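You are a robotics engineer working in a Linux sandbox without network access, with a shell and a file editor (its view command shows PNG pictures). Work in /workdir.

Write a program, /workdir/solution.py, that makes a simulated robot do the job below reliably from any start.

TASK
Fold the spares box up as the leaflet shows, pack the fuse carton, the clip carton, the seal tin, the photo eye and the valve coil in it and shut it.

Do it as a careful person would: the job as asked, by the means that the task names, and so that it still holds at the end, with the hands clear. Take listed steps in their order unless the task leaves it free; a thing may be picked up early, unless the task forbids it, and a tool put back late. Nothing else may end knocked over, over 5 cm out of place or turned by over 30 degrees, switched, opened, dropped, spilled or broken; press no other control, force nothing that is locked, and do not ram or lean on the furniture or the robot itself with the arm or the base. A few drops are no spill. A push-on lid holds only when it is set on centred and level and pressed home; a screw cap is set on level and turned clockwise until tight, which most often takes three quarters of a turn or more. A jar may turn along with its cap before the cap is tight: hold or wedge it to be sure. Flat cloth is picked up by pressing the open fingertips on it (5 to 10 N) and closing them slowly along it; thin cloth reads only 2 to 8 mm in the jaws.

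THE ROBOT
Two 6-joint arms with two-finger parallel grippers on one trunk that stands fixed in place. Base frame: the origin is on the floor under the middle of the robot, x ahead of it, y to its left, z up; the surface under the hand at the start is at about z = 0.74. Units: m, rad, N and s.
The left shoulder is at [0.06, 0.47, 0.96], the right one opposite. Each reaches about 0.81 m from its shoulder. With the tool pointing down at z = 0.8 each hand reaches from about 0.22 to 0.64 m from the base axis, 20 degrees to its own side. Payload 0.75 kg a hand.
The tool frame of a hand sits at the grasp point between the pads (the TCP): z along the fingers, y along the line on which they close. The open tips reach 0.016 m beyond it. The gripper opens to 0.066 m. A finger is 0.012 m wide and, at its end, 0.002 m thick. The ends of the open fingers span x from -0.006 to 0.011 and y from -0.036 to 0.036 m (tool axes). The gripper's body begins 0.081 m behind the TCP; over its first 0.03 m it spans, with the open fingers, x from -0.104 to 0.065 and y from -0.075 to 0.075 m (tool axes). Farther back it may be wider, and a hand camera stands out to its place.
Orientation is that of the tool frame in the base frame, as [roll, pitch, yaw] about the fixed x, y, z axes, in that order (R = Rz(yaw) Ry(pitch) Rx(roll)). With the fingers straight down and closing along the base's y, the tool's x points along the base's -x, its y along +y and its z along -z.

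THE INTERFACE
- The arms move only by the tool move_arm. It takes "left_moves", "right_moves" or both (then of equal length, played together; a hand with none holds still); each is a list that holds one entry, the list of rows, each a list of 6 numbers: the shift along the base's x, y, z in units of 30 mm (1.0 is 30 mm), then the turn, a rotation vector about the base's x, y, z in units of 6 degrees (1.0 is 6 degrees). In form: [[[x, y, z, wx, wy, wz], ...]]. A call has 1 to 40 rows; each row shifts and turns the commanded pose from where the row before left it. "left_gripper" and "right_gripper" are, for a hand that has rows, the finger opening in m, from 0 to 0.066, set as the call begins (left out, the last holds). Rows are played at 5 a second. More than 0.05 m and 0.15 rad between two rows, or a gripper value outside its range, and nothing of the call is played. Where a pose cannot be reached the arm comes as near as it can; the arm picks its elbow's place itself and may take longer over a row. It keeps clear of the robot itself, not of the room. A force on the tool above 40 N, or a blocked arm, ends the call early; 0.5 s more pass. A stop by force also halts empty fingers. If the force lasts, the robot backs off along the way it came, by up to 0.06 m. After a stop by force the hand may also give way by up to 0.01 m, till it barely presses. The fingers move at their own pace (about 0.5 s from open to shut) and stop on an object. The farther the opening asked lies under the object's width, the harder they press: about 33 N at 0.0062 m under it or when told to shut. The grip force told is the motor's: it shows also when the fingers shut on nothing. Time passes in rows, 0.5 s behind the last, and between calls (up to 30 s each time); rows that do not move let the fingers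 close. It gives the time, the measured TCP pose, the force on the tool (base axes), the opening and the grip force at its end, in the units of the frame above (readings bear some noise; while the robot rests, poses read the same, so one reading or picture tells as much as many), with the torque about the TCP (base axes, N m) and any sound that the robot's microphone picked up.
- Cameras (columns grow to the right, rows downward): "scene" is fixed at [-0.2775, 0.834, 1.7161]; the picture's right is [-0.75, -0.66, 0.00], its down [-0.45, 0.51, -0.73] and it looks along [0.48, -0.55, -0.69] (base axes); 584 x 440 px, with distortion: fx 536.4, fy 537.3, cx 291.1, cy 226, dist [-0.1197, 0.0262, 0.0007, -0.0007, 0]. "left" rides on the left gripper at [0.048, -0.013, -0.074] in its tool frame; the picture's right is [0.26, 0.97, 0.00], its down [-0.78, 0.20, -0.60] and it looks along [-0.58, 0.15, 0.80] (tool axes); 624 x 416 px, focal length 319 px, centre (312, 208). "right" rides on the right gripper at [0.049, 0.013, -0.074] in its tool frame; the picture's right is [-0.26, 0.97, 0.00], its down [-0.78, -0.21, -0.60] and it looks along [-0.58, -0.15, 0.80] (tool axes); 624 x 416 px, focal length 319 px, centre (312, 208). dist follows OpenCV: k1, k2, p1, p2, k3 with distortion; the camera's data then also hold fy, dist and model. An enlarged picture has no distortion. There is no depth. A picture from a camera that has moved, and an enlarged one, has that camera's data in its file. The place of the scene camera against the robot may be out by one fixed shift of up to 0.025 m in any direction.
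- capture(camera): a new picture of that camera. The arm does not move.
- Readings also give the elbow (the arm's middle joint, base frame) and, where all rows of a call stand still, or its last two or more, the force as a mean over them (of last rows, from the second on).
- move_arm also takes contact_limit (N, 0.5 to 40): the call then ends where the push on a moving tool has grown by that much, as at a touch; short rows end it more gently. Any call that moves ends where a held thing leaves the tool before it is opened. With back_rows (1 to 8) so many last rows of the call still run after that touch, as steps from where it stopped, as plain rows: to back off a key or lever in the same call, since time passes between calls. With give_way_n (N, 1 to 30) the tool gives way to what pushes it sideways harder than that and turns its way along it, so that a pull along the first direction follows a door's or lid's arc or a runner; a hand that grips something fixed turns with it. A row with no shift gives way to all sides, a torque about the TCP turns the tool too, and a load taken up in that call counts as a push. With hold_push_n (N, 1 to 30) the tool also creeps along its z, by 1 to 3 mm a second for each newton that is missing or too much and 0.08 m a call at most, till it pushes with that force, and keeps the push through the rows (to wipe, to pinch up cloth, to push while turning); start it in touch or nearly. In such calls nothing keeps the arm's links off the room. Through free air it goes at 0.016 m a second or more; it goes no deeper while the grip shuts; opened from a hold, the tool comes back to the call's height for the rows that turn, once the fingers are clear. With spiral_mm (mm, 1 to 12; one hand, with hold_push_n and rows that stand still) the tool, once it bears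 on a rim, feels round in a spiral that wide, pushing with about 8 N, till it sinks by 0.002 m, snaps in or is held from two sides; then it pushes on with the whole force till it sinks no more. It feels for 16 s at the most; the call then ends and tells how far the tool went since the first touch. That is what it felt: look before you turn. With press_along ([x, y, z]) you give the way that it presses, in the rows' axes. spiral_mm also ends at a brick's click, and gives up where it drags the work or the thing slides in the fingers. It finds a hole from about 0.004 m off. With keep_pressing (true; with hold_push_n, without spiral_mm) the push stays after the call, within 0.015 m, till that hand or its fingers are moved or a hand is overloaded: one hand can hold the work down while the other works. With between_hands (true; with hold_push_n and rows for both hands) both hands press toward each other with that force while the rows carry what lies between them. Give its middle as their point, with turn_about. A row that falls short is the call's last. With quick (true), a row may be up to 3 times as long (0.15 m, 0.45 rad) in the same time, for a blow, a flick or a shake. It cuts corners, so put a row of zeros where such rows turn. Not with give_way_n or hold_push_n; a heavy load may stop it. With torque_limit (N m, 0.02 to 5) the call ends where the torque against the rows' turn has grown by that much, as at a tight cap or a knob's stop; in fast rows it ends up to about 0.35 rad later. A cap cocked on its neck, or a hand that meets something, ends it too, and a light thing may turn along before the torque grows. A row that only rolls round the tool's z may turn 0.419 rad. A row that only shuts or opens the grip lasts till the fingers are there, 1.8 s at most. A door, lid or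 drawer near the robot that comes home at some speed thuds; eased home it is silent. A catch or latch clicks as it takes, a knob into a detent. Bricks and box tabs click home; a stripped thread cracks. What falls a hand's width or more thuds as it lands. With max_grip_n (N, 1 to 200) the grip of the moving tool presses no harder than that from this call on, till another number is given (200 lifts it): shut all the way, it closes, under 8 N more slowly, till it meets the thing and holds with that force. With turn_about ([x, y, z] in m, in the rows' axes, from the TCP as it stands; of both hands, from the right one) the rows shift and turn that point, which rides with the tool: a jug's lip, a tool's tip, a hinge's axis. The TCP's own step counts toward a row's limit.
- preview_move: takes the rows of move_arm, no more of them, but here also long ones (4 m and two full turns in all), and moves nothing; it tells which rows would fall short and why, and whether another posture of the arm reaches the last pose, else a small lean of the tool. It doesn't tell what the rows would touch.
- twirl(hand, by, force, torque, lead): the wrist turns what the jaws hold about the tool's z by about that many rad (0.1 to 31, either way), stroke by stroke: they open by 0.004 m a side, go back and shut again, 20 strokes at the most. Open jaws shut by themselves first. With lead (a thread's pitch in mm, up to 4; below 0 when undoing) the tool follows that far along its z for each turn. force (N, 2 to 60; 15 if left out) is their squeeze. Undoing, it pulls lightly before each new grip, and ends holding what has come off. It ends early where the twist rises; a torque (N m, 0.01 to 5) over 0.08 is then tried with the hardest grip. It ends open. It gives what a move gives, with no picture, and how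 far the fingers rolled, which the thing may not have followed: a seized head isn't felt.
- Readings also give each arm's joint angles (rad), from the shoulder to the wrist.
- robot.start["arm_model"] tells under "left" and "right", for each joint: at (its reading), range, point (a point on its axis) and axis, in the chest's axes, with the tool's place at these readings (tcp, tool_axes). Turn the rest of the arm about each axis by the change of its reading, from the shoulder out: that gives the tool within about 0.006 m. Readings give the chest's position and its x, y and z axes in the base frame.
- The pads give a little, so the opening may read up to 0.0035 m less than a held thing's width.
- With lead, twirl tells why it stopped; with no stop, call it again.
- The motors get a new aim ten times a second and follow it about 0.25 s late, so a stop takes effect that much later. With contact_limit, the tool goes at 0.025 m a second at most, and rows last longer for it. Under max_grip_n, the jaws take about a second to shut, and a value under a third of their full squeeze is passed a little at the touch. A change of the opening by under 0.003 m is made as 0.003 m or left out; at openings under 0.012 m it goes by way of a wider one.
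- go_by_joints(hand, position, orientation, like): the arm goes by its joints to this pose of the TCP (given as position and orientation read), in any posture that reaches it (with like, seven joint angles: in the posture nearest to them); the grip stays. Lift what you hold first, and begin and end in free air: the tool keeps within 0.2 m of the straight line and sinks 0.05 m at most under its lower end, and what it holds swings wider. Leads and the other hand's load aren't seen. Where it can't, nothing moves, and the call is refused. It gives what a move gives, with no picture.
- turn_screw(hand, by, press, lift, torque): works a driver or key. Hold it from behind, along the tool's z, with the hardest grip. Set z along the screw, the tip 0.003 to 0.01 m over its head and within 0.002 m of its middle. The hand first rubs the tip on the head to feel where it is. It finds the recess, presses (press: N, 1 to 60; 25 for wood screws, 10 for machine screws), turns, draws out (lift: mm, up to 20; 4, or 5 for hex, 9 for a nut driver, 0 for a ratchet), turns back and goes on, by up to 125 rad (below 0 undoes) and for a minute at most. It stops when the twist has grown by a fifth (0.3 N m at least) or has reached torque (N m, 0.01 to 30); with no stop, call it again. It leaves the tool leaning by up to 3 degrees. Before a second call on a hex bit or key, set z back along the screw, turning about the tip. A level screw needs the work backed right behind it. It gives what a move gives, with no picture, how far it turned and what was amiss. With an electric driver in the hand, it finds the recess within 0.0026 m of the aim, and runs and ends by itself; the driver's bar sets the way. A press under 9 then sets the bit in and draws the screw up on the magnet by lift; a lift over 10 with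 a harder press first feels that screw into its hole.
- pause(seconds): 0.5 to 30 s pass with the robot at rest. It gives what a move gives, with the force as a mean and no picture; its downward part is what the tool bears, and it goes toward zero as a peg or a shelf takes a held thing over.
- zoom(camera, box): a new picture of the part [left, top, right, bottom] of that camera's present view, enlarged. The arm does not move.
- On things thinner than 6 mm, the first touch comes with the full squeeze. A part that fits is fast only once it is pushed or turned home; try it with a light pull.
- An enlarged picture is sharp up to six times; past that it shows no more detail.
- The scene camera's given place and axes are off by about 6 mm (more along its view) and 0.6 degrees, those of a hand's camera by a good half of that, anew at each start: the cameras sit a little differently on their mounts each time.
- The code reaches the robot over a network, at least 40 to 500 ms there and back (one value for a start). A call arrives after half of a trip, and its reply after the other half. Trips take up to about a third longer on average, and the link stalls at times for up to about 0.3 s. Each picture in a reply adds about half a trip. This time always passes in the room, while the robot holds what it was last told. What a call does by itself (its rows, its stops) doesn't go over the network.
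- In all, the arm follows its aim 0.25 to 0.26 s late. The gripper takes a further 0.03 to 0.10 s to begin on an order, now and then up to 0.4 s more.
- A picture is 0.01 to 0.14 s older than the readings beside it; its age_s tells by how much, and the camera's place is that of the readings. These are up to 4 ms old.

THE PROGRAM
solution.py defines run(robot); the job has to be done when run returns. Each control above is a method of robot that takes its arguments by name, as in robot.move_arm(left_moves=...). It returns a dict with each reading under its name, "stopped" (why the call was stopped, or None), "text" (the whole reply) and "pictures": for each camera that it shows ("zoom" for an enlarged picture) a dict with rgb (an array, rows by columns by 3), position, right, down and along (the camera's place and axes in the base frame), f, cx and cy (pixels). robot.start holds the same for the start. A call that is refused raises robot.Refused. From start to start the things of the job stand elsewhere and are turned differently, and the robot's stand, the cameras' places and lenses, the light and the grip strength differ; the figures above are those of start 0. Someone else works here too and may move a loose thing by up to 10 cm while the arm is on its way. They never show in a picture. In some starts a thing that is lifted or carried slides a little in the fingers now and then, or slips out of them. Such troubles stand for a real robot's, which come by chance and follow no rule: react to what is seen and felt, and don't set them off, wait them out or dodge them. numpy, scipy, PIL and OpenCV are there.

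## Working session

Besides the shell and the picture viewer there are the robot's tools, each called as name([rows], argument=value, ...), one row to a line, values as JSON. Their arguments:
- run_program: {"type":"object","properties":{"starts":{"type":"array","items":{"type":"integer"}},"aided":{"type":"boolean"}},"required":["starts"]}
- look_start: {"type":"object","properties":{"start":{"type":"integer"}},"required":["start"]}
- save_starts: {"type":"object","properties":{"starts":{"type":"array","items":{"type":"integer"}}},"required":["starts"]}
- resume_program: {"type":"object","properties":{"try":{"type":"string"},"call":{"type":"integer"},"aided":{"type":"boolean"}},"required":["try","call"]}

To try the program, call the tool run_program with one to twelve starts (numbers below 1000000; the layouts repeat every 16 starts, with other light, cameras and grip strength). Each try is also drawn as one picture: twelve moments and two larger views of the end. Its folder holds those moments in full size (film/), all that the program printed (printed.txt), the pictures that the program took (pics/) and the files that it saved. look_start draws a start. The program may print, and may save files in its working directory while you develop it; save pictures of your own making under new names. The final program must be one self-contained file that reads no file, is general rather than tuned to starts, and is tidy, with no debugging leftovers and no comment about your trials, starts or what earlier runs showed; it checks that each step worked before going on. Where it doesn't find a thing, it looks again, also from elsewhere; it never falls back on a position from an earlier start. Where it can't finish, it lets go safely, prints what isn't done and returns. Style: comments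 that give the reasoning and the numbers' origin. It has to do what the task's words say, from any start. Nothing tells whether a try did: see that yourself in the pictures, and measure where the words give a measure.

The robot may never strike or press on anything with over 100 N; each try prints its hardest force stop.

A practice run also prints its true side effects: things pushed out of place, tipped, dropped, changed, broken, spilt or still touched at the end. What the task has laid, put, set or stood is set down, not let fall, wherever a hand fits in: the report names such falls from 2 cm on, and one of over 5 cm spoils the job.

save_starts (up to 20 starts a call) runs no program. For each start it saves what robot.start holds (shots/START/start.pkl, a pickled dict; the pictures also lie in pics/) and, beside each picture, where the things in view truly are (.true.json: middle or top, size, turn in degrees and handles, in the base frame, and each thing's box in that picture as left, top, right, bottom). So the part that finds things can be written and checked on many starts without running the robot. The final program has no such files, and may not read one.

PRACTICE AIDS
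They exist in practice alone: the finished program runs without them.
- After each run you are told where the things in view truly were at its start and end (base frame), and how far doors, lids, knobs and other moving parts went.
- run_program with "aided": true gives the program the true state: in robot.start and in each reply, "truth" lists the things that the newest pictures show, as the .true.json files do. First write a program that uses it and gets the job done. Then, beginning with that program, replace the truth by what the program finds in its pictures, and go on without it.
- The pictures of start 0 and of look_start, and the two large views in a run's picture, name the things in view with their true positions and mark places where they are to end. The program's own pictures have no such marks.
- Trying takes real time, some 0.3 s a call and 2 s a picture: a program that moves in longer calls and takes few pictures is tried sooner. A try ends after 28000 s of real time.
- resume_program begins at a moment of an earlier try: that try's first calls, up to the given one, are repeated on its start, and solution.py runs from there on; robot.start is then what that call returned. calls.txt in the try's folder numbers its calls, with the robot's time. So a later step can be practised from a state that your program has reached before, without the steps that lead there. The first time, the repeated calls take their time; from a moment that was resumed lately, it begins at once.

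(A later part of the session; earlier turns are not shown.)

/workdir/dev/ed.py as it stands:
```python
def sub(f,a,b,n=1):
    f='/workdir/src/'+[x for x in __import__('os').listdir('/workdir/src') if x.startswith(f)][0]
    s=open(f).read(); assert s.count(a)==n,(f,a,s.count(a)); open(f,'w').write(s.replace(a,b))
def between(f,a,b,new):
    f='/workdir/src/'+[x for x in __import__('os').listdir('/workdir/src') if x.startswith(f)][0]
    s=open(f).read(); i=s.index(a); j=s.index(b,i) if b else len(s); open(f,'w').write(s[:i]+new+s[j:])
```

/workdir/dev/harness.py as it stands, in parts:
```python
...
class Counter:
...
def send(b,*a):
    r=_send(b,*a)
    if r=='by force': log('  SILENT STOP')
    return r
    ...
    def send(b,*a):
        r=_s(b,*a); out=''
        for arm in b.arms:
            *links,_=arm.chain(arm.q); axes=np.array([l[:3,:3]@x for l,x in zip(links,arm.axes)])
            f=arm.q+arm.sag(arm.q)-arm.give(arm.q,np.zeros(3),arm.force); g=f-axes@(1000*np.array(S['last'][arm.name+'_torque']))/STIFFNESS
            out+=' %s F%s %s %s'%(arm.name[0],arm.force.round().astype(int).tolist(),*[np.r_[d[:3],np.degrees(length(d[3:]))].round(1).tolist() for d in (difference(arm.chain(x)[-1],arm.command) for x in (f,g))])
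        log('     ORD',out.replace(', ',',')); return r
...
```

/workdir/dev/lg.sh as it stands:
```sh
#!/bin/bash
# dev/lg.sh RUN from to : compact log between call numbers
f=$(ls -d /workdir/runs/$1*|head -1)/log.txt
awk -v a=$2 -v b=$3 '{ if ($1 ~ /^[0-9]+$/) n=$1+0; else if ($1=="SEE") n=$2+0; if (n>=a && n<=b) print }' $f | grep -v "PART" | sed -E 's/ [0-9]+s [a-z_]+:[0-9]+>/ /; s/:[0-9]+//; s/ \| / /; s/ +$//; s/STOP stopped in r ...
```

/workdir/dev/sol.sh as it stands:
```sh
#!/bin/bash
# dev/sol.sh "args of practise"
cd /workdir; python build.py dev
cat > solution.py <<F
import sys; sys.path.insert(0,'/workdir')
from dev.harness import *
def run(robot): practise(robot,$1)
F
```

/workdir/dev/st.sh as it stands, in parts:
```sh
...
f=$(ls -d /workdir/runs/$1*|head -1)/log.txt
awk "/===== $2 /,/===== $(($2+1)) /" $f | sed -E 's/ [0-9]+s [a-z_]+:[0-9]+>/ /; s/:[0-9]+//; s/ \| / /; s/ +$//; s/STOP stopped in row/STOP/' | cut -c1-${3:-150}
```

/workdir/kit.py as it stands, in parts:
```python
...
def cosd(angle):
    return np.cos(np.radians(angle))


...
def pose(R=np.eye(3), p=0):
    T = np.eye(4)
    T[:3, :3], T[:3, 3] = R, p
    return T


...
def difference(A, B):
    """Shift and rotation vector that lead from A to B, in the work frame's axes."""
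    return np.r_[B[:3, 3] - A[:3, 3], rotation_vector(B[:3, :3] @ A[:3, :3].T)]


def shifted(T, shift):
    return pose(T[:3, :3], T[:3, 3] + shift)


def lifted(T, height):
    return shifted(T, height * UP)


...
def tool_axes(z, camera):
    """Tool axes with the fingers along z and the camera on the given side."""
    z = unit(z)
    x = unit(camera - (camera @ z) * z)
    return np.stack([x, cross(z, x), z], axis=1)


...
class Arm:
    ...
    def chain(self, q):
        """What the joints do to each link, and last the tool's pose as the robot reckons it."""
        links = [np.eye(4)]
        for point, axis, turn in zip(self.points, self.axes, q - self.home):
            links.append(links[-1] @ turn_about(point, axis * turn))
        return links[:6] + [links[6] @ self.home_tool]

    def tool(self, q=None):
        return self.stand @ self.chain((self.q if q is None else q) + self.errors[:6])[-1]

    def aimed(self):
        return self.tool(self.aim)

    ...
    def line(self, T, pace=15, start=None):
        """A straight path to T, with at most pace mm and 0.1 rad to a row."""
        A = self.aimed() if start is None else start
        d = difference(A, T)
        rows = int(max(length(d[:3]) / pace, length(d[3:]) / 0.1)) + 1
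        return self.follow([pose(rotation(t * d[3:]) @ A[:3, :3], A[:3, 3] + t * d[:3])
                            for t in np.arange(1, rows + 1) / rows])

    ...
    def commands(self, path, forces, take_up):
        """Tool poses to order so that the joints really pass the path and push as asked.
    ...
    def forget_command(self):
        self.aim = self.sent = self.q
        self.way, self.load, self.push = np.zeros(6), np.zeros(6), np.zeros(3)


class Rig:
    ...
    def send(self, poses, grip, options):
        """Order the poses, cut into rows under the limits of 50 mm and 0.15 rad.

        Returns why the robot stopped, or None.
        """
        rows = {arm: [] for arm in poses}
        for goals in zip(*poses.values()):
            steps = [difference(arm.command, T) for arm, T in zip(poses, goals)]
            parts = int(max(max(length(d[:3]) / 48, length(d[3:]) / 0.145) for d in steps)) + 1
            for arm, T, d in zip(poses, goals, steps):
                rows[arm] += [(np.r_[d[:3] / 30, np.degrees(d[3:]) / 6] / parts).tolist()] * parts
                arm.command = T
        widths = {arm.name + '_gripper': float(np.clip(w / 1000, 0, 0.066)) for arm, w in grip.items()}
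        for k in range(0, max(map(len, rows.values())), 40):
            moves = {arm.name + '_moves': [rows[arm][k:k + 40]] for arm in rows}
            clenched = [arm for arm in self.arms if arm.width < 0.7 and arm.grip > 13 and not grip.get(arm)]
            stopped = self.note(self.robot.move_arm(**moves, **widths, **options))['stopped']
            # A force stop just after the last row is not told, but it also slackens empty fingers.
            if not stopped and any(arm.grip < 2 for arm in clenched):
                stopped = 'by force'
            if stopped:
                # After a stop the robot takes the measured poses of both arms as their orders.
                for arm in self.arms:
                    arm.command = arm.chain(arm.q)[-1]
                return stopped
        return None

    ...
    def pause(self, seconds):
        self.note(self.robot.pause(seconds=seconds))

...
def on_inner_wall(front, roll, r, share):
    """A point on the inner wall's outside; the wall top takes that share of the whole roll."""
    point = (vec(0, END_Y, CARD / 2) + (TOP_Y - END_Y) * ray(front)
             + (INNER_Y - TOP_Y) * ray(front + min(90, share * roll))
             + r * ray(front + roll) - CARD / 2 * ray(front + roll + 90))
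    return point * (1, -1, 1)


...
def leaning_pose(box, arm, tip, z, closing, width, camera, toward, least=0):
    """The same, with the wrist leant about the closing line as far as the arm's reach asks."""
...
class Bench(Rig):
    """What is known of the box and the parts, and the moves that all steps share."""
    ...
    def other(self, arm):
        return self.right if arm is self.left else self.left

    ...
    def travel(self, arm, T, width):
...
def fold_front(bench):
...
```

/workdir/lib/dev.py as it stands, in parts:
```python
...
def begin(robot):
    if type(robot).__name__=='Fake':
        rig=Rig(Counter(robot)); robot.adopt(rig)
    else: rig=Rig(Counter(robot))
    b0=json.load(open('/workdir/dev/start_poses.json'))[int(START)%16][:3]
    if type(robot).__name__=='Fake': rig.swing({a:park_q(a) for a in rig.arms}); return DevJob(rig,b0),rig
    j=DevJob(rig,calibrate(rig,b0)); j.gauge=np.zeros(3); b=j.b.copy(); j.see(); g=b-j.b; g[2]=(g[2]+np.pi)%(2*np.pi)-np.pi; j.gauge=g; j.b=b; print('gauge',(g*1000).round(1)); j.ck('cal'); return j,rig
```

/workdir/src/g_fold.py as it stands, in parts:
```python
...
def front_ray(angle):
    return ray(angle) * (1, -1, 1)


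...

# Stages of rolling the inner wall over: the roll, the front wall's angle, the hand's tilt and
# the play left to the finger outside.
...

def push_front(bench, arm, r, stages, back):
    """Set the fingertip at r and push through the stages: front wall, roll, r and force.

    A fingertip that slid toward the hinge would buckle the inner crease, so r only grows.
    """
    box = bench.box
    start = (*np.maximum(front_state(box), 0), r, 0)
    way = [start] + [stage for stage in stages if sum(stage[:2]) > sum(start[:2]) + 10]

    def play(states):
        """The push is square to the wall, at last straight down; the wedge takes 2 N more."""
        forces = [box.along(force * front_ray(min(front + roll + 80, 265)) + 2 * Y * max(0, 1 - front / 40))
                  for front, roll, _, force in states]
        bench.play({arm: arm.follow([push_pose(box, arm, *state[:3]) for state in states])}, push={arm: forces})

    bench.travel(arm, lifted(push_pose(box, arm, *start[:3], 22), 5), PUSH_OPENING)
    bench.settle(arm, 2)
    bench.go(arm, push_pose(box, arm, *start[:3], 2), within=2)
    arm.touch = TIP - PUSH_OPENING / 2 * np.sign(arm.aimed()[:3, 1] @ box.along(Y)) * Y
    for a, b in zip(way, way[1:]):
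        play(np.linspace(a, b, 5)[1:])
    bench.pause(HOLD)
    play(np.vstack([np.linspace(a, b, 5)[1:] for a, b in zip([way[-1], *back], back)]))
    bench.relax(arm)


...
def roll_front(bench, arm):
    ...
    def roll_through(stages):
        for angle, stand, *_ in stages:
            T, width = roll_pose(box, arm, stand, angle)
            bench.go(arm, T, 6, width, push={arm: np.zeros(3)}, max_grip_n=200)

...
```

```bash
cd /workdir; rm -rf dev/src_085; cp -r src dev/src_085; cat dev/ed.py; python - <<'E'
import sys; sys.path.insert(0,'dev')
from ed import *
between('g','# Stages of rolling the inner wall over','def push_front','''# Stages of rolling the inner wall over: the roll, the front wall's angle, the hand's tilt, the
# play left to the finger outside, and how far from its hinge the inner wall is touched. At the
# end that is close to its edge, where the grip has the most leverage on the tabs.
ROLL_STAGES = np.array([(60, 84, 47, 2, 39), (75, 84, 36, 2, 39), (90, 84, 23, 1, 39), (105, 86, 12, 1, 39),
                        (120, 89, 2, 0, 40), (135, 90, -4, 0, 42), (150, 90, -7, 0, 45), (158, 90, -9, 1, 46)])


def roll_pose(box, arm, front, roll):
    """One fingertip on the inner wall, the other outside the front wall. Also gives the opening."""
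    tilt, play, r = (np.interp(roll, ROLL_STAGES[:, 0], column) for column in ROLL_STAGES.T[2:])
    width = (on_inner_wall(90, roll, r, 0.7)[1] + END_Y + CARD / 2 + play) / cosd(tilt)
    tilt = min(50, tilt + 90 - front)
    closing = front_ray(180 - tilt)
    outer = on_inner_wall(front, roll, r, 0.7) - width * closing
    return leaning_pose(box, arm, outer, -front_ray(90 - tilt), closing, width, -X, -X), width


''')
sub('g',"bench.go(arm, T, 6, width, push={arm: np.zeros(3)}, max_grip_n=200)","bench.go(arm, T, 6, width, 3 if angle >= 150 else None, push={arm: np.zeros(3)}, max_grip_n=200)")
E
sed -n '/^# Stages of rolling/,/^def push_front/p' src/g_fold.py | tail -8; dev/sol.sh "resume=('085_start73','c432'),first=8,last=8,scene=False,cap=70"
```

```text
def sub(f,a,b,n=1):
    f='/workdir/src/'+[x for x in __import__('os').listdir('/workdir/src') if x.startswith(f)][0]
    s=open(f).read(); assert s.count(a)==n,(f,a,s.count(a)); open(f,'w').write(s.replace(a,b))
def between(f,a,b,new):
    f='/workdir/src/'+[x for x in __import__('os').listdir('/workdir/src') if x.startswith(f)][0]
    s=open(f).read(); i=s.index(a); j=s.index(b,i) if b else len(s); open(f,'w').write(s[:i]+new+s[j:])
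    width = (on_inner_wall(90, roll, r, 0.7)[1] + END_Y + CARD / 2 + play) / cosd(tilt)
    tilt = min(50, tilt + 90 - front)
    closing = front_ray(180 - tilt)
    outer = on_inner_wall(front, roll, r, 0.7) - width * closing
    return leaning_pose(box, arm, outer, -front_ray(90 - tilt), closing, width, -X, -X), width


def push_front(bench, arm, r, stages, back):
```

resume_program(try="085_start73", call=432, aided=true)

```text
start 73: the program ran to its end; ended at 985 s after 46 calls; force stops 0; side effects: kit carton is still touched; picture: runs/088_start73/film.png
truly, at the start (base frame, m): spares box middle [0.331, -0.058, 0.741], turned -3.0 degrees; fuse carton middle [0.321, -0.367, 0.75], turned -157.0 degrees; spares box inside top [0.331, -0.056, 0.743], turned -3.0 degrees; clip carton middle [0.256, 0.324, 0.75], turned 84.0 degrees; seal tin middle [0.398, -0.429, 0.749], turned -11.0 degrees; photo eye middle [0.453, -0.286, 0.75], turned 78.0 degrees; valve coil middle [0.35, 0.328, 0.751], turned 132.0 degrees; spares box inner wall middle [0.322, -0.225, 0.741], turned to -0.0 degrees (shut 90.0, open 0.0); spares box right front ear middle [0.448, -0.171, 0.741], turned to -0.0 degrees (shut 90.0, open 0.0); spares box back wall middle [0.336, 0.05, 0.741], turned to -0.0 degrees (shut 90.0, open 0.0); spares box wall top middle [0.324, -0.196, 0.741], turned to -0.0 degrees (shut 90.0, open 0.0); spares box left back ear middle [0.213, 0.056, 0.741], turned to 0.0 degrees (shut 90.0, open 0.0); spares box front wall middle [0.325, -0.166, 0.741], turned to -0.0 degrees (shut 90.0, open 0.0); spares box lid middle [0.341, 0.153, 0.741], turned to 0.0 degrees (shut 90.0, open 0.0); spares box left side middle [0.208,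 -0.052, 0.741], turned to 0.0 degrees (shut 90.0, open 0.0); spares box left lid wing middle [0.229, 0.162, 0.741], turned to 0.0 degrees (shut 90.0, open 0.0)
truly, at the end (base frame, m): spares box middle [0.389, -0.015, 0.741], turned -4.0 degrees; fuse carton middle [0.321, -0.367, 0.75], turned -157.0 degrees; spares box inside top [0.389, -0.013, 0.743], turned -4.0 degrees; clip carton middle [0.488, 0.433, 0.75], turned 84.0 degrees; seal tin middle [0.398, -0.429, 0.749], turned -11.0 degrees; photo eye middle [0.487, -0.366, 0.75], turned 81.0 degrees; valve coil middle [0.398, 0.435, 0.751], turned 130.0 degrees; spares box back wall middle [0.396, 0.093, 0.742], turned to 0.0 degrees (shut 90.0, open 0.0); spares box right back ear middle [0.462, 0.059, 0.769], turned to 90.3 degrees (shut 90.0, open 0.0); spares box left back ear middle [0.327, 0.068, 0.768], turned to 90.0 degrees (shut 90.0, open 0.0); spares box right side middle [0.485, -0.021, 0.768], turned to 88.8 degrees (shut 90.0, open 0.0); spares box left side middle [0.292, -0.008, 0.768], turned to 89.8 degrees (shut 90.0, open 0.0); spares box inner wall middle [0.383, -0.089, 0.77], turned to 99.7 degrees (shut 90.0, open 0.0); spares box front wall middle [0.383, -0.096, 0.768], turned to 89.6 degrees (shut 90.0, open 0.0); spares box wall top middle [0.383, -0.093, 0.795], turned to 79.4 degrees (shut 90.0, open 0.0); spares box right front ear middle [0.451, -0.098, 0.769], turned to 89.6 degrees (shut 90.0, open 0.0)
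truly, parts that move: spares box inner wall turns from 90 (shut) to 0 (open) degrees: -0 at the start, -0 to 109.1 on the way, 99.7 at the end; spares box right front ear turns from 90 (shut) to 0 (open) degrees: -0 at the start, -0 to 91.6 on the way, 89.6 at the end; spares box back wall turns from 90 (shut) to 0 (open) degrees: -0 at the start, -0 to 0.1 on the way, 0 at the end; spares box wall top turns from 90 (shut) to 0 (open) degrees: -0 at the start, -0 to 97.8 on the way, 79.4 at the end; spares box left back ear turns from 90 (shut) to 0 (open) degrees: 0 at the start, 0 to 90 on the way, 90 at the end; spares box front wall turns from 90 (shut) to 0 (open) degrees: -0 at the start, -0 to 90.5 on the way, 89.6 at the end; spares box lid turns from 90 (shut) to 0 (open) degrees: 0 at the start, 0 to 0 on the way, -0 at the end; spares box left side turns from 90 (shut) to 0 (open) degrees: 0 at the start, 0 to 89.8 on the way, 89.8 at the end
real 130 s calls 8:45 total 477
```

```bash
cd /workdir; dev/lg.sh 088_start73 437 480 170 | grep -v " l \["
```

```text
437 arc r [3,-46,72,3,-90,37] e2.6 w57/0 F[1,-2,-3] fw=78 wt=63
438 roll_through r [2,-43,68,2,-88,42] e4.1 w52/0 F[-4,-6,2] fw=82 wt=65
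439 roll_through r [0,-39,51,0,-85,38] e1.5 w48/0 F[-4,-5,2] fw=87 wt=78 iw=25
440 roll_through r [0,-40,39,0,-83,36] e1.2 w43/0 F[-5,-6,3] fw=90 wt=88 iw=28 nfe=90 fs=89 ffe=92
441 roll_through r [2,-44,27,2,-83,30] e2.4 w39/1 F[3,3,2] wt=96 iw=36 fs=90 ffe=91 B=(383,-18,741,-6,0)  STOP 3 (right hand): the held thing left the tool; the comma
444 roll_through r [2,-42,28,2,-82,31] e2.9 w40/3 F[6,7,-4] iw=34
445 roll_through r [7,-54,30,7,-80,33] e15.3 w26/6 F[-1,0,7] wt=98 iw=48 ffe=90 B=(387,-15,741,-5,0)  STOP 3 (right hand): the held thing left the tool; the comma
448 roll_through r [5,-47,29,5,-80,33] e14.1 w33/4 F[-6,-11,6] iw=39
449 roll_through r [5,-48,23,5,-81,26] e8.4 w33/4 F[1,-2,9] wt=98 iw=46
450 roll_through r [-1,-49,16,-1,-80,20] e2.4 w32/2 F[1,0,2] wt=97 iw=53  STOP 1 (right hand): the held thing left the tool; the comma
453 roll_through r [-1,-49,19,-1,-80,22] e3.4 w32/3 F[-5,-5,-3] iw=52
454 roll_through r [0,-49,18,0,-80,21] e2.8 w32/3 F[2,4,3]
455 roll_through r [1,-53,20,1,-82,24] e7.8 w29/1 F[2,2,1] iw=58 B=(387,-15,741,-4,0)  STOP 2 (right hand): the held thing left the tool; the comma
458 roll_through r [1,-52,20,1,-80,24] e8.7 w29/5 F[0,2,5]
459 roll_through r [2,-53,18,2,-81,22] e6.4 w28/2 F[0,1,6] wt=98 iw=57
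460 roll_through r [2,-53,17,2,-80,21] e5.6 w28/1 F[0,0,1] wt=97 iw=58  STOP 1 (right hand): the held thing left the tool; the comma
463 roll_through r [2,-54,17,2,-81,21] e5.2 w28/1 F[2,4,0] iw=59
464 roll_through r [-1,-55,18,-1,-82,22] e5.4 w28/2 F[-2,-2,1] iw=60
465 lock_tabs r [-1,-60,20,-1,-80,22] e0.6 w21/20 F[4,4,0] wt=86 iw=77 fs=89 <89.8 85.7 163.1>
466 lock_tabs r [0,-64,21,0,-80,22] e1.4 w16/20 F[4,4,-2] fw=89 wt=77 iw=92 B=(387,-15,741,-4,0) <89.4 76.9 168.8>
467 lock_tabs r [0,-69,21,0,-79,21] e1.4 w10/19 F[2,2,0] fw=90 wt=69 iw=109 fs=88 <89.9 69.4 178.0>
468 lock_tabs r [0,-71,21,0,-79,21] e2.4 w8/21 F[3,3,-2] wt=71 <90.0 71.0 180.1>
469 lock_tabs r [0,-70,22,1,-79,22] e3.4 w9/20 F[-8,-10,6] wt=75 iw=106 <90.4 74.7 180.2>
470 lock_tabs r [0,-70,20,0,-79,21] e5.1 w9/20 F[-10,-12,10] wt=79 iw=102 fs=89 B=(388,-15,741,-4,0) <90.5 78.7 180.3>
471 lock_tabs r [2,-70,19,2,-80,21] e7.3 w10/20 F[-11,-14,13] wt=80 iw=101 <90.5 79.5 180.4> click, click
472 relax r [2,-70,20,2,-80,21] e0.6 w10/20 F[-4,-6,0] B=(388,-15,742,-4,0) <90.5 79.5 180.4>
473 roll_front r [2,-60,18,3,-90,23] e1.3 w30/0 F[-3,-3,0] wt=79 iw=100 B=(389,-15,741,-4,0)
474 travel r [12,-139,103,9,-169,107] e1.8 w30/0 F[6,6,-1]
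475 travel r [-20,-169,227,45,-161,220] e0.8 w66/0 F[-5,-5,-1]
  SEE 477 ok [388.1 -15.8  -4.2] err [ 0.1 -0.6 -0.3] front wall 90(90) wall top 95(79) inner wall 93(100) near front ear 86(90) far front ear 85(90)
CKPT 9 call 477
```

```bash
cd /workdir; cat > solution.py <<'F'
import sys; sys.path.insert(0,'/workdir')
from dev.harness import *
def run(robot):
    b=Bench(robot)
    def show(tag,a):
        print(tag,a.name[0],'tool-aim',difference(a.aimed(),a.tool())[:3].round(1),'tool',a.tool()[:3,3].round(1),'F',a.force.round())
    for a in b.arms:
        b.travel(a,pose(tool_axes(-UP,-X),(380,a.side*250,200)),OPEN)
    for rep in range(2):
      for a in b.arms:
        o=b.other(a)
        for d in (30,-30): b.go(a,lifted(a.aimed(),d)); show('ref',a)
        start=a.aimed(); oq=o.tool()
        poses=a.commands(a.line(shifted(start,60*X*(1-2*rep)),10),np.zeros((1,3)),True)
        s=b.send({a:poses},{},{'contact_limit':0.5}); print('stopped',s); show('stop',a)
        b.pause(2); show('later',a); print('other moved',difference(oq,o.tool())[:3].round(1))
        for arm in b.arms: arm.forget_command()
        for arm in (a,o):
            for d in (30,-30): b.go(arm,lifted(arm.aimed(),d),learn=False); show('after %d'%d,arm)
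            for d in (30,-30,20,-20): b.go(arm,lifted(arm.aimed(),d))
F
```

```text
(no output)
```

run_program(starts=[0], aided=true)

```text
start 0: the program ran to its end; ended at 91 s after 66 calls; force stops 0; side effects: none; picture: runs/089_start0/film.png
truly, at the start (base frame, m): spares box middle [0.369, 0.076, 0.741], turned -27.0 degrees; fuse carton middle [0.448, -0.277, 0.75], turned 168.0 degrees; spares box inside top [0.37, 0.077, 0.743], turned -27.0 degrees; clip carton middle [0.494, 0.445, 0.75], turned -136.0 degrees; seal tin middle [0.476, -0.349, 0.749], turned 14.0 degrees; photo eye middle [0.54, -0.206, 0.75], turned -29.0 degrees; valve coil middle [0.296, 0.437, 0.751], turned -29.0 degrees; spares box back wall middle [0.418, 0.172, 0.741], turned to -0.0 degrees (shut 90.0, open 0.0); spares box left back ear middle [0.308, 0.228, 0.741], turned to 0.0 degrees (shut 90.0, open 0.0); spares box lid middle [0.465, 0.264, 0.741], turned to 0.0 degrees (shut 90.0, open 0.0); spares box left side middle [0.259, 0.132, 0.741], turned to 0.0 degrees (shut 90.0, open 0.0); spares box left lid wing middle [0.367, 0.318, 0.741], turned to 0.0 degrees (shut 90.0, open 0.0); spares box right back ear middle [0.527, 0.116, 0.741], turned to 0.0 degrees (shut 90.0, open 0.0); spares box inner wall middle [0.292, -0.073, 0.741], turned to -0.0 degrees (shut 90.0, open 0.0); spares box wall top middle [0.306, -0.047, 0.741], turned to -0.0 degrees (shut 90.0, open 0.0); spares box front wall middle [0.319, -0.02, 0.741], turned to -0.0 degrees (shut 90.0, open 0.0)
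truly, at the end (base frame, m): spares box middle [0.369, 0.076, 0.741], turned -27.0 degrees; fuse carton middle [0.448, -0.277, 0.75], turned 168.0 degrees; spares box inside top [0.37, 0.077, 0.743], turned -27.0 degrees; clip carton middle [0.494, 0.445, 0.75], turned -136.0 degrees; seal tin middle [0.476, -0.349, 0.749], turned 14.0 degrees; photo eye middle [0.54, -0.206, 0.75], turned -29.0 degrees; valve coil middle [0.296, 0.437, 0.751], turned -29.0 degrees; spares box left lid wing middle [0.367, 0.318, 0.741], turned to 0.0 degrees (shut 90.0, open 0.0); spares box left back ear middle [0.308, 0.228, 0.741], turned to 0.0 degrees (shut 90.0, open 0.0); spares box back wall middle [0.418, 0.172, 0.741], turned to -0.0 degrees (shut 90.0, open 0.0); spares box lid middle [0.465, 0.264, 0.741], turned to 0.0 degrees (shut 90.0, open 0.0); spares box left side middle [0.259, 0.132, 0.741], turned to 0.0 degrees (shut 90.0, open 0.0); spares box lid flap middle [0.51, 0.352, 0.741], turned to 0.0 degrees (shut 90.0, open 0.0); spares box right front ear middle [0.429, -0.076, 0.741], turned to -0.0 degrees (shut 90.0, open 0.0); spares box right lid wing middle [0.567, 0.216, 0.741], turned to 0.0 degrees (shut 90.0, open 0.0); spares box right back ear middle [0.527, 0.116, 0.741], turned to 0.0 degrees (shut 90.0, open 0.0)
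truly, parts that move: spares box back wall turns from 90 (shut) to 0 (open) degrees: -0 at the start, -0 to -0 on the way, -0 at the end; spares box left back ear turns from 90 (shut) to 0 (open) degrees: 0 at the start, 0 to 0 on the way, 0 at the end; spares box lid turns from 90 (shut) to 0 (open) degrees: 0 at the start, 0 to 0 on the way, 0 at the end; spares box left side turns from 90 (shut) to 0 (open) degrees: 0 at the start, 0 to 0 on the way, 0 at the end; spares box left lid wing turns from 90 (shut) to 0 (open) degrees: 0 at the start, 0 to 0 on the way, 0 at the end; spares box right back ear turns from 90 (shut) to 0 (open) degrees: 0 at the start, 0 to 0 on the way, 0 at the end; spares box inner wall turns from 90 (shut) to 0 (open) degrees: -0 at the start, -0 to -0 on the way, -0 at the end; spares box wall top turns from 90 (shut) to 0 (open) degrees: -0 at the start, -0 to -0 on the way, -0 at the end

after -30 r tool-aim [3.2 2.2 6.6] tool [ 381.6 -249.8  205.3] F [0. 0. 2.]
ref r tool-aim [-3.3 -1.3 -0.7] tool [ 375.2 -253.3  228. ] F [-0. -0. -4.]
ref r tool-aim [2.1 0.3 2.3] tool [ 380.7 -251.6  201. ] F [1. 1. 3.]
stopped stopped in row 2 (right hand): the force on the tool changed by as much as was asked; the commanded pose now lies on the row's line, as far along as the tool got
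stop r tool-aim [-57.3   0.7   1. ] tool [ 381.3 -251.2  199.7] F [-1. -1. -1.]
later r tool-aim [-57.3   0.7   1. ] tool [ 381.3 -251.2  199.7] F [-1. -0. -0.]
other moved [-0.8  0.6  0. ]
after 30 r tool-aim [2.9 2.  6.1] tool [ 384.2 -249.2  235.7] F [ 0. -0. -3.]
after -30 r tool-aim [3.5 2.8 6.3] tool [ 384.8 -248.3  206. ] F [1. 1. 2.]
after 30 l tool-aim [ 3.  -2.   8.1] tool [381.7 248.5 234.7] F [ 1. -0. -3.]
after -30 l tool-aim [ 3.1 -2.1  6.4] tool [381.9 248.4 203. ] F [0. 0. 2.]
ref l tool-aim [-0.6  1.4 -0. ] tool [378.1 251.9 226.6] F [ 1. -0. -4.]
ref l tool-aim [ 0.4 -0.5 -0.3] tool [379.1 250.1 196.3] F [ 2. -1.  2.]
stopped stopped in row 1 (left hand): the force on the tool changed by as much as was asked; the commanded pose now lies on the row's line, as far along as the tool got
stop l tool-aim [60.8 -0.1 -1.1] tool [379.5 250.5 195.6] F [ 3. -1.  0.]
later l tool-aim [59.8 -1.2 -1.6] tool [378.5 249.3 195. ] F [ 3. -2.  1.]
other moved [0. 0. 0.]
after 30 l tool-aim [ 1.5 -2.2  7.2] tool [380.  247.1 232.2] F [ 2. -0. -2.]
after -30 l tool-aim [ 2.8 -1.9  6.4] tool [381.2 247.4 201.4] F [ 1. -1.  2.]
after 30 r tool-aim [2.7 1.4 6.3] tool [ 384.  -248.2  235.4] F [ 1.  1. -4.]
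after -30 r tool-aim [2.9 2.  7.5] tool [ 384.2 -247.6  206.6] F [1. 0. 3.]
ref r tool-aim [ 0.6 -0.  -0.6] tool [ 382.  -249.5  228.5] F [ 0.  0. -3.]
ref r tool-aim [-0.4  0.2  0.2] tool [ 381.1 -249.3  199.4] F [1. 1. 4.]
stopped stopped in row 1 (right hand): the force on the tool changed by as much as was asked; the commanded pose now lies on the row's line, as far along as the tool got
stop r tool-aim [59.5  0.1 -0.6] tool [ 381.  -249.4  198.5] F [1. 2. 1.]
later r tool-aim [59.5  0.1 -0.6] tool [ 381.  -249.4  198.5] F [ 0.  1. -0.]
other moved [-0.9  0.6 -0.8]
after 30 r tool-aim [1.7 1.2 8.4] tool [ 382.7 -248.1  236.9] F [ 1.  1. -5.]
after -30 r tool-aim [3.6 2.5 7.1] tool [ 384.6 -246.9  205.6] F [0. 0. 2.]
after 30 l tool-aim [ 3.8 -1.2  7.8] tool [380.1 248.2 230.1] F [ 0. -0. -3.]
after -30 l tool-aim [ 2.6 -4.1  7.1] tool [378.8 245.3 199.4] F [ 1. -0.  3.]
```

```bash
cd /workdir; cat > solution.py <<'F'
import sys; sys.path.insert(0,'/workdir')
from dev.harness import *
class Halt(Exception): pass
def run(robot):
    b=begin(robot,('085_start73','c432'),False,False)
    def show(tag,a):
        print(tag,a.name[0],'tool-aim',difference(a.aimed(),a.tool())[:3].round(1),'tool',a.tool()[:3,3].round(1),'F',a.force.round())
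    _s=Rig.send
    def send(b,*a):
        r=_s(b,*a)
        if r: print(r); raise Halt
        return r
    Rig.send=send
    try: fold_front(b)
    except Halt: pass
    Rig.send=_s
    for a in b.arms: show('stop',a)
    b.pause(2)
    for a in b.arms: show('later',a)
    for a in b.arms: a.forget_command()
    for a in (b.right,b.left):
        b.go(a,lifted(a.aimed(),80),learn=False,width=50 if a is b.right else None,push={a:np.zeros(3)}); show('up',a)
        for d in (30,-30): b.go(a,lifted(a.aimed(),d),learn=False); show('after %d'%d,a)
F
```

```text
(no output)
```

resume_program(try="085_start73", call=432, aided=true)

```text
start 73: the program ran to its end; ended at 950 s after 17 calls; force stops 0; side effects: kit carton front is still touched; kit carton inner is still touched; picture: runs/090_start73/film.png
truly, at the start (base frame, m): spares box middle [0.331, -0.058, 0.741], turned -3.0 degrees; fuse carton middle [0.321, -0.367, 0.75], turned -157.0 degrees; spares box inside top [0.331, -0.056, 0.743], turned -3.0 degrees; clip carton middle [0.256, 0.324, 0.75], turned 84.0 degrees; seal tin middle [0.398, -0.429, 0.749], turned -11.0 degrees; photo eye middle [0.453, -0.286, 0.75], turned 78.0 degrees; valve coil middle [0.35, 0.328, 0.751], turned 132.0 degrees; spares box inner wall middle [0.322, -0.225, 0.741], turned to -0.0 degrees (shut 90.0, open 0.0); spares box right front ear middle [0.448, -0.171, 0.741], turned to -0.0 degrees (shut 90.0, open 0.0); spares box back wall middle [0.336, 0.05, 0.741], turned to -0.0 degrees (shut 90.0, open 0.0); spares box wall top middle [0.324, -0.196, 0.741], turned to -0.0 degrees (shut 90.0, open 0.0); spares box left back ear middle [0.213, 0.056, 0.741], turned to 0.0 degrees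 (shut 90.0, open 0.0); spares box front wall middle [0.325, -0.166, 0.741], turned to -0.0 degrees (shut 90.0, open 0.0); spares box lid middle [0.341, 0.153, 0.741], turned to 0.0 degrees (shut 90.0, open 0.0); spares box left side middle [0.208, -0.052, 0.741], turned to 0.0 degrees (shut 90.0, open 0.0); spares box left lid wing middle [0.229, 0.162, 0.741], turned to 0.0 degrees (shut 90.0, open 0.0)
truly, at the end (base frame, m): spares box middle [0.387, -0.032, 0.786], turned -5.0 degrees; fuse carton middle [0.321, -0.367, 0.75], turned -157.0 degrees; spares box inside top [0.388, -0.03, 0.786], turned -5.0 degrees; clip carton middle [0.488, 0.433, 0.75], turned 84.0 degrees; seal tin middle [0.398, -0.429, 0.749], turned -11.0 degrees; photo eye middle [0.487, -0.366, 0.75], turned 81.0 degrees; valve coil middle [0.398, 0.435, 0.751], turned 130.0 degrees; spares box inner wall middle [0.383, -0.074, 0.871], turned to 43.3 degrees (shut 90.0, open 0.0); spares box front wall middle [0.381, -0.104, 0.854], turned to 57.9 degrees (shut 90.0, open 0.0); spares box wall top middle [0.381, -0.101, 0.881], turned to 73.4 degrees (shut 90.0, open 0.0); spares box right front ear middle [0.45, -0.088, 0.846], turned to 99.9 degrees (shut 90.0, open 0.0); spares box left front ear middle [0.315, -0.076, 0.846], turned to 98.0 degrees (shut 90.0, open 0.0); spares box right back ear middle [0.462, 0.042, 0.769], turned to 89.8 degrees (shut 90.0, open 0.0); spares box left back ear middle [0.328, 0.055, 0.769], turned to 89.5 degrees (shut 90.0, open 0.0); spares box back wall middle [0.397, 0.064, 0.743], turned to 26.9 degrees (shut 90.0, open 0.0); spares box right side middle [0.485, -0.028, 0.809], turned to 89.4 degrees (shut 90.0, open 0.0)
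truly, parts that move: spares box inner wall turns from 90 (shut) to 0 (open) degrees: -0 at the start, -0 to 55.8 on the way, 43.3 at the end; spares box right front ear turns from 90 (shut) to 0 (open) degrees: -0 at the start, -0 to 99.9 on the way, 99.9 at the end; spares box back wall turns from 90 (shut) to 0 (open) degrees: -0 at the start, -0 to 30 on the way, 26.9 at the end; spares box wall top turns from 90 (shut) to 0 (open) degrees: -0 at the start, -0 to 97 on the way, 73.4 at the end; spares box left back ear turns from 90 (shut) to 0 (open) degrees: 0 at the start, 0 to 90 on the way, 89.5 at the end; spares box front wall turns from 90 (shut) to 0 (open) degrees: -0 at the start, -0 to 90.5 on the way, 57.9 at the end; spares box lid turns from 90 (shut) to 0 (open) degrees: 0 at the start, 0 to 0 on the way, -0 at the end; spares box left side turns from 90 (shut) to 0 (open) degrees: 0 at the start, 0 to 89.8 on the way, 89.7 at the end
stopped in row 3 (right hand): the held thing left the tool; the commanded pose is now the measured one
stop l tool-aim [3.9 5.9 0.3] tool [394.4  37.3  21. ] F [1. 0. 3.]
stop r tool-aim [ 1.5 -2.1 -0.2] tool [380.1 -86.9  34.1] F [ 3.  4. -0.]
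later l tool-aim [4.3 5.8 0.4] tool [394.8  37.3  21. ] F [ 0. -1. -1.]
later r tool-aim [ 0.3 -0.2  0.3] tool [378.9 -84.9  34.5] F [-2.  0.  2.]
up r tool-aim [-1.5  8.6  1.6] tool [377.3 -76.3 116.1] F [ 2.  3. -8.]
after 30 r tool-aim [-0.8  8.5  4.7] tool [378.  -76.3 149.2] F [ 4.  8. -5.]
after -30 r tool-aim [ 4.9  5.8 11.4] tool [383.8 -79.  125.9] F [-1. -0.  3.]
up l tool-aim [ 2.4 -4.5  6.5] tool [397.2  32.7 107.5] F [ 1.  0. -4.]
after 30 l tool-aim [ 3.8 -3.9  7.9] tool [398.5  33.3 138.9] F [ 2. -3. -2.]
after -30 l tool-aim [ 4.  -3.8  9.8] tool [398.8  33.4 110.8] F [ 0. -0.  3.]
```

```bash
cd /workdir; python - <<'E'
import sys; sys.path.insert(0,'dev')
from ed import *
sub('c','''                # After a stop the robot takes the measured poses of both arms as their orders.
                for arm in self.arms:
                    arm.command = arm.chain(arm.q)[-1]
''','''                # After a stop the robot orders both arms to stay where they are.
                for arm in self.arms:
                    arm.command = arm.chain(arm.q + arm.sag(arm.q))[-1]
''')
sub('c','''        self.aim = self.sent = self.q
        self.way''','''        self.aim, self.sent = self.q, self.q + self.sag(self.q)
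        self.way''')
sub('c','''        arm.forget_command()
        arm.sent = arm.q + arm.sag(arm.q)
''','''        arm.forget_command()
''')
E
grep -n "forget_command\|\.sent\b" src/[d-j]*.py; cat dev/forces.py | head -20; grep -h "STOP" runs/08[45]*/log.txt runs/078*/log.txt | grep -v "left the tool" | sed -E 's/^[0-9]+ [0-9]+s //; s/:[0-9]+//g; s/ \|.*STOP/ /; s/stopped in row [0-9]+//' | sort | uniq -c | sort -rn | head -30; echo; grep -h "STOP" runs/08[45]*/log.txt runs/078*/log.txt | grep "left the tool" | sed -E 's/^[0-9]+ [0-9]+s //; s/:[0-9]+//g; s/ \|.*//' | sort | uniq -c | sort -rn | head -30;  grep -c SILENT runs/08[45]*/log.txt runs/078*/log.txt | grep -v ":0"
```

```text
"""dev/forces.py RUN [limit]: where hands felt much force without being told to press"""
import sys,re,glob,collections,numpy as np
lim=float(sys.argv[2]) if len(sys.argv)>2 else 22
C=collections.defaultdict(list)
for d in sorted(glob.glob('/workdir/runs/%s_*'%sys.argv[1])):
    step=''
    for l in open(d+'/log.txt'):
        if l.startswith('====='): step=l.split()[1]; continue
        m=re.match(r'(\d+) \d+s (\S+)',l)
        if not m: continue
        where=re.sub(r':\d+','',m.group(2))
        F=max([np.linalg.norm(eval(f)) for f in re.findall(r'F(\[[-\d,]+\])',l)] or [0])
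        if 'STOP' in l: C['STOP '+where+' '+l.split('STOP')[1].split(':')[-1].strip()[:22]].append('%s:%s@%s'%(d.split('start')[1],step,m.group(1)))
        elif F>lim and not re.search('pinch|press|bear_down|drag',where): C[where].append('%s:%s@%s=%d'%(d.split('start')[1],step,m.group(1),F))
for k,v in sorted(C.items()): print(k,len(v),' '.join(v[:9]))
      5 fold_flat>pinch   (left hand): the force on the tool passed its limit a
      2 move_part>pick_up   (left hand): the force on the tool passed its limit a
      1 views>travel   (left hand): the force on the tool passed its limit a
      1 views>travel   (left hand): the force on the tool passed its limit 

     62 roll_front>roll_through
     17 fold_front>pinch
      5 fold_flat>pinch
      4 move_part>set_down
      3 shut_lid>tuck_flap
      1 views>travel
      1 roll_front>lock_tabs
```

```bash
cd /workdir; for f in runs/078*/log.txt runs/084*/log.txt; do grep -B2 -A4 "pinch.*passed its" $f | sed -E 's/ [0-9]+s [a-z_]+:[0-9]+>/ /; s/STOP stopped in row/STOP/' | cut -c1-125 | sed "s#^#${f:5:11} #"; done | head -50; cat src/i_lid.py
```

```text
084_start64 158 pinch:1453 | r [82,-57,2,145,-58,15] e3.0 w64/12 F[14,7,15] fs=18  
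084_start64 159 pinch:1458 pause B=(367,-34,741,-8,0)  
084_start64 160 pinch:1453 | r [91,-61,5,138,-60,18] e5.9 w49/0 F[-2,-1,1] fs=6 B=(364,-33,741,-9,0)  STOP 2 (left hand): the force on th
084_start64 161 pinch:1453 | l [-11,60,4] e3.5 w0/0 F[-1,-1,17]   
084_start64 162 pinch:1460 | r [95,-51,15,140,-51,28] e8.6 w46/0 F[0,-1,-4]   
084_start64 163 pinch:1463 | r [86,-51,28,152,-51,29] e12.7 w66/0 F[-7,-6,2]   
084_start64 164 travel:1163 | r [-19,-155,228,46,-147,222] e4.5 w66/0 F[-5,-4,-2] B=(365,-33,741,-9,0)  
084_start69 200 pinch:1458 pause   
084_start69 201 pinch:1453 | r [84,-58,3,141,-58,27] e3.7 w61/13 F[12,5,20] fs=31  
084_start69 202 pinch:1453 | r [91,-59,5,135,-60,27] e5.4 w49/0 F[0,1,1] fs=12 B=(366,-31,742,-10,0)  STOP 2 (left hand): the force on th
084_start69 203 pinch:1453 | l [-9,44,4] e2.4 w0/0 F[0,1,15] B=(366,-31,741,-10,0)  
084_start69 204 pinch:1460 | r [91,-49,17,132,-49,39] e9.7 w46/0 F[0,-1,-4]   
084_start69 205 pinch:1463 | r [88,-51,29,154,-52,30] e14.0 w66/0 F[-6,-6,1]   
084_start69 206 travel:1163 | r [-16,-156,229,48,-145,222] e5.1 w66/0 F[-4,-4,0]   
084_start72 544 pinch:1441 | l [-138,253,1,-82,252,3] e3.9 w56/0 F[-13,7,17]   
084_start72 545 pinch:1442 | l [-138,252,1,-82,252,4] e3.7 w56/0 F[-11,3,32]   
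084_start72 546 pinch:1443 | l [-137,252,1,-82,252,4] e3.4 w56/10 F[-2,2,6]   STOP 1 (left hand): the force on the tool passed its limit 
084_start72 547 pinch:1443 | r [-2,158,3] e1.3 w0/26 F[4,9,7] nwg=1  
084_start72 548 pinch:1443 | r [-2,158,3] e1.5 w0/26 F[-4,-5,16]   
084_start72 549 pinch:1453 | l [-139,252,5,-83,252,4] e5.1 w55/0 F[-12,6,28] nwg=2  
084_start72 550 pinch:1453 | l [-138,252,8,-83,252,4] e4.8 w55/0 F[-12,5,28]   
084_start72 --
084_start72 570 pinch:1442 | l [-143,255,1,-84,253,4] e7.1 w59/4 F[-10,0,34]   
084_start72 571 pinch:1443 | l [-143,254,1,-87,252,4] e8.6 w56/9 F[-12,1,35]   
084_start72 572 pinch:1453 | l [-142,255,4,-85,253,4] e7.3 w57/0 F[2,-2,-1] B=(406,-51,742,5,0)  STOP 2 (left hand): the force on the too
084_start72 573 pinch:1453 | r [0,158,4] e2.0 w0/26 F[4,7,5] B=(406,-50,742,5,0)  
084_start72 574 pinch:1453 | r [-1,157,2] e2.7 w0/26 F[5,10,14] B=(405,-51,742,5,0)  
084_start72 575 pinch:1453 | l [-133,253,7,-84,252,4] e2.6 w49/0 F[-11,3,28] B=(405,-52,742,5,0)  
084_start72 576 pinch:1453 | l [-133,252,9,-84,252,3] e3.1 w49/0 F[-12,4,28]   
084_start72 --
084_start72 595 pinch:1439 | l [-142,254,2,-85,255,4] e1.4 w58/0 F[-5,5,14]   
084_start72 596 pinch:1441 | l [-141,255,2,-85,254,3] e6.7 w56/0 F[-13,7,15]   
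084_start72 597 pinch:1442 | l [-142,255,2,-85,255,3] e7.4 w58/0 F[-3,2,7]   STOP 2 (left hand): the force on the tool passed its limit a
084_start72 598 pinch:1442 | r [-1,157,3] e3.6 w0/25 F[-2,0,8]   
084_start72 599 pinch:1442 | r [-2,157,3] e3.0 w0/26 F[2,7,13] B=(404,-53,742,4,0)  
084_start72 600 pinch:1443 | l [-136,254,2,-92,253,4] e1.6 w44/10 F[-1,-1,6]   
084_start72 601 pinch:1453 | l [-136,254,5,-95,253,4] e9.3 w40/7 F[-16,8,32] nwg=6 B=(404,-54,742,4,0)  
# ---------------------------------------------------------------------------------- shutting
# The lid's crease stays sprung, and so does the flap's. Once the flap is behind the front
# wall the two springs hold each other. Until then one hand has to pin the box against the
# lid's spring, and then the two hands take the box between them.

STEEP = 79  # behind a flatter lid the hand fits only at its edge


def wing_grip_pose(box, back, lid, off=0):
    """On both faces of the near wing, which is the only handle on the flat lid."""
    outward = ray(np.interp(back + lid, (0, 60), (70, 115)))
    return grip_pose(box, on_lid(back, lid, 85, 22) + off * outward - (WING_X - 2) * X, -outward, Y)


def lid_pose(box, back, lid, r, tilt, width=0, off=0):
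    """A fingertip behind the lid, r from its hinge; the hand is tilted back."""
    tip = on_lid(back, lid, 154.6, -2.5) - (154.6 - r) * ray(max(back + lid, STEEP))
    return finger_pose(box, tip + off * Y, -ray(90 - tilt), ray(-tilt), width, -X)


def back_corner_pose(box, lid, play):
    """One fingertip on the lid and the other behind the back wall. Also gives the opening."""
    tip = on_lid(90, lid, 50, -2.5)
    y = END_Y + CARD / 2 + play - tip[1]
    z = min(tip[2] - 38, np.sqrt(65 ** 2 - y ** 2), 1.15 * y)
    return lid_pose(box, 90, lid, 50, np.degrees(np.arctan2(z, y)), np.hypot(y, z)), np.hypot(y, z)


def front_corner_pose(box, lid, slope, width):
    """One fingertip on the lid and the other, sloping down from it, before the flap."""
    closing = 90 + lid + slope
    return finger_pose(box, on_lid(90, lid, 123, -2.5), ray(closing + 90), ray(closing), width, -X)


def wall_top_pose(box):
    """Shut fingertips on the front wall, with the hand lying back out of the lid's way."""
    return grip_pose(box, vec(0, -77, 56) + 5 * ray(45), vec(0, 1, -1), vec(0, 1, 1))


def lift_lid(bench, arm):
    """Crease the back wall far enough for a finger to get under the lid."""
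    box = bench.box
    back, lid = box.angles['back wall'], box.angles['lid']
    take_card(bench, arm, wing(NEAR), wing_grip_pose(box, back, lid, 38), wing_grip_pose(box, back, lid))
    arm.touch = TIP
    states = [(angle, min(angle / 3, 8)) for angle in np.linspace(back, 58, 16)]
    bench.play({arm: arm.follow([wing_grip_pose(box, *state) for state in states])},
               push={arm: [box.along(3 * ray(angle + 40)) for angle, _ in states]})
    bench.pause(HOLD)
    bench.play({arm: arm.follow([wing_grip_pose(box, *state) for state in np.linspace((58, 8), (22, 6), 8)])})
    bench.play({arm: [arm.aim] + arm.line(wing_grip_pose(box, 22, 6, 48))}, {arm: 30}, max_grip_n=200)


def lower_lid(bench, arm):
    """Push the back wall up, and the lid over until its flap hangs before the front wall."""
    box = bench.box
    back, lid = box.angles['back wall'], box.angles['lid']

    def push(*states):
        way = np.vstack([np.linspace(a, b, 9)[1:] for a, b in zip(states, states[1:])])
        bench.play({arm: arm.follow([lid_pose(box, *state) for state in way])})

    if lid < 39:
        bench.travel(arm, lid_pose(box, back, lid, 122, 38, off=22), 0)
        push((back, lid, 123, 38), (back + 15, max(lid, 12), 123, 38), (90, max(lid, 26), 123, 38))
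        bench.pause(4)
        push((90, max(lid, 26), 123, 38), (90, 45, 60, 40))
    else:  # near the hinge, or a lid creased this far would bring its wings down on the back ears
        bench.travel(arm, lid_pose(box, back, lid, 18, 48, off=45), 0)
        push((back, lid, 18, 48), (90, 45, 18, 48), (90, 45, 18, 40))
    bench.go(arm, lid_pose(box, 90, 45, 50, 38, 65), 6, 65)  # the outer finger passes over the corner
    for angle, play in ((48, 8), (55, 4), (62, 2)):  # farther on, the flap would meet the pinning hand
        T, width = back_corner_pose(box, angle, play)
        bench.go(arm, T, 6, width)
    bench.settle(arm, 1.5)


# Stages of tucking the flap in: the lid's angle, the slope of the line between the fingertips
# and their opening. They open again only once that line is nearly level, or the lid would rise.
TUCK_STAGES = [(68, 46, 48), (68, 52, 35), (73, 52, 35), (79, 52, 35), (80, 20, 35), (83, 20, 60), (90, 20, 60)]


def tuck_flap(bench, front, back):
    """The front hand bends the flap in past square and brings it down behind the front wall."""
    box = bench.box
    bench.pins.clear()
    bench.play({front: [front.aim] * 2 + front.line(backed(lifted(front.aimed(), 3), 70), 10)})
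    bench.go(front, backed(front_corner_pose(box, 66, 40, 64), 50), width=64)
    bench.go(front, front_corner_pose(box, 66, 40, 64), 8)
    for lid, slope, width in TUCK_STAGES:
        T, opening = back_corner_pose(box, lid - 2, 1)
        bench.play({front: front.line(front_corner_pose(box, lid, slope, width), 5), back: back.line(T, 5)},
                   {front: width, back: opening})
    bench.pause(HOLD)
    for arm in (back, front):
        bench.play({arm: [arm.aim] + arm.line(backed(arm.aimed(), 60), 8)}, {arm: OPEN})


def see_lid(bench):
    """From low behind, where a lid that stands ajar shows against the table."""
    bench.see(BACK, 0, {'back wall': 88, 'lid': 92}, slants=(50, 42, 35))


def lid_gap(box):
    """How high the lid's front edge stands over the walls."""
    return on_lid(box.angles['back wall'], box.angles['lid'], FLAP_Y - LID_Y)[2] - on_lid(90, 90, 0)[2]


def is_tucked(box):
    """A flap that is not behind the front wall holds the lid up by all its depth."""
    return box.angles['back wall'] > 75 and lid_gap(box) < 0.7 * FLAP_DEPTH


def shut_lid(bench):
    front, back = bench.arm_at(FRONT), bench.arm_at(BACK)

    def step(_):
        if front not in bench.pins:
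            place_box(bench)
            bench.withdraw(back)
            bench.press(front, wall_top_pose(bench.box), 16)
            bench.pins[front] = 'lid'
        angles = bench.box.angles
        if on_lid(angles['back wall'], angles['lid'], FLAP_Y - LID_Y)[2] < 42:
            lift_lid(bench, back)
            bench.see(BACK, 170, {'back wall': 18, 'lid': 8})
            return
        lower_lid(bench, back)
        bench.box = bench.box.changed({'back wall': 49, 'lid': 35})  # what the creases keep if it springs open
        tuck_flap(bench, front, back)
        bench.withdraw(front, back)
        see_lid(bench)

    bench.until(lambda: is_tucked(bench.box), step, 6, bench.recheck(BACK, 100, 'back wall', 'lid'))


def press_home(bench):
    """The back wall gives a little once it is let go, and lifts the lid. Friction keeps it where it is pressed."""
    arm, presses = bench.arm_at(FRONT), 0

    def step(_):
        nonlocal presses
        shut_lid(bench)
        T = pressing_pose(arm, bench.box.point((0, -50, 53 - presses)), 10)  # level, its top is at 56
        bench.travel(arm, lifted(T, 12 + max(0, lid_gap(bench.box))), 0)
        bench.go(arm, T, 4, within=1.5)
        bench.pause(HOLD)
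        bench.withdraw(arm)
        see_lid(bench)
        presses += 1

    # The walls' rims blend with the lid's, so that a level lid reads up to 8 mm ajar.
    bench.until(lambda: presses and is_tucked(bench.box) and lid_gap(bench.box) < 11, step, 4, lambda: see_lid(bench))
```

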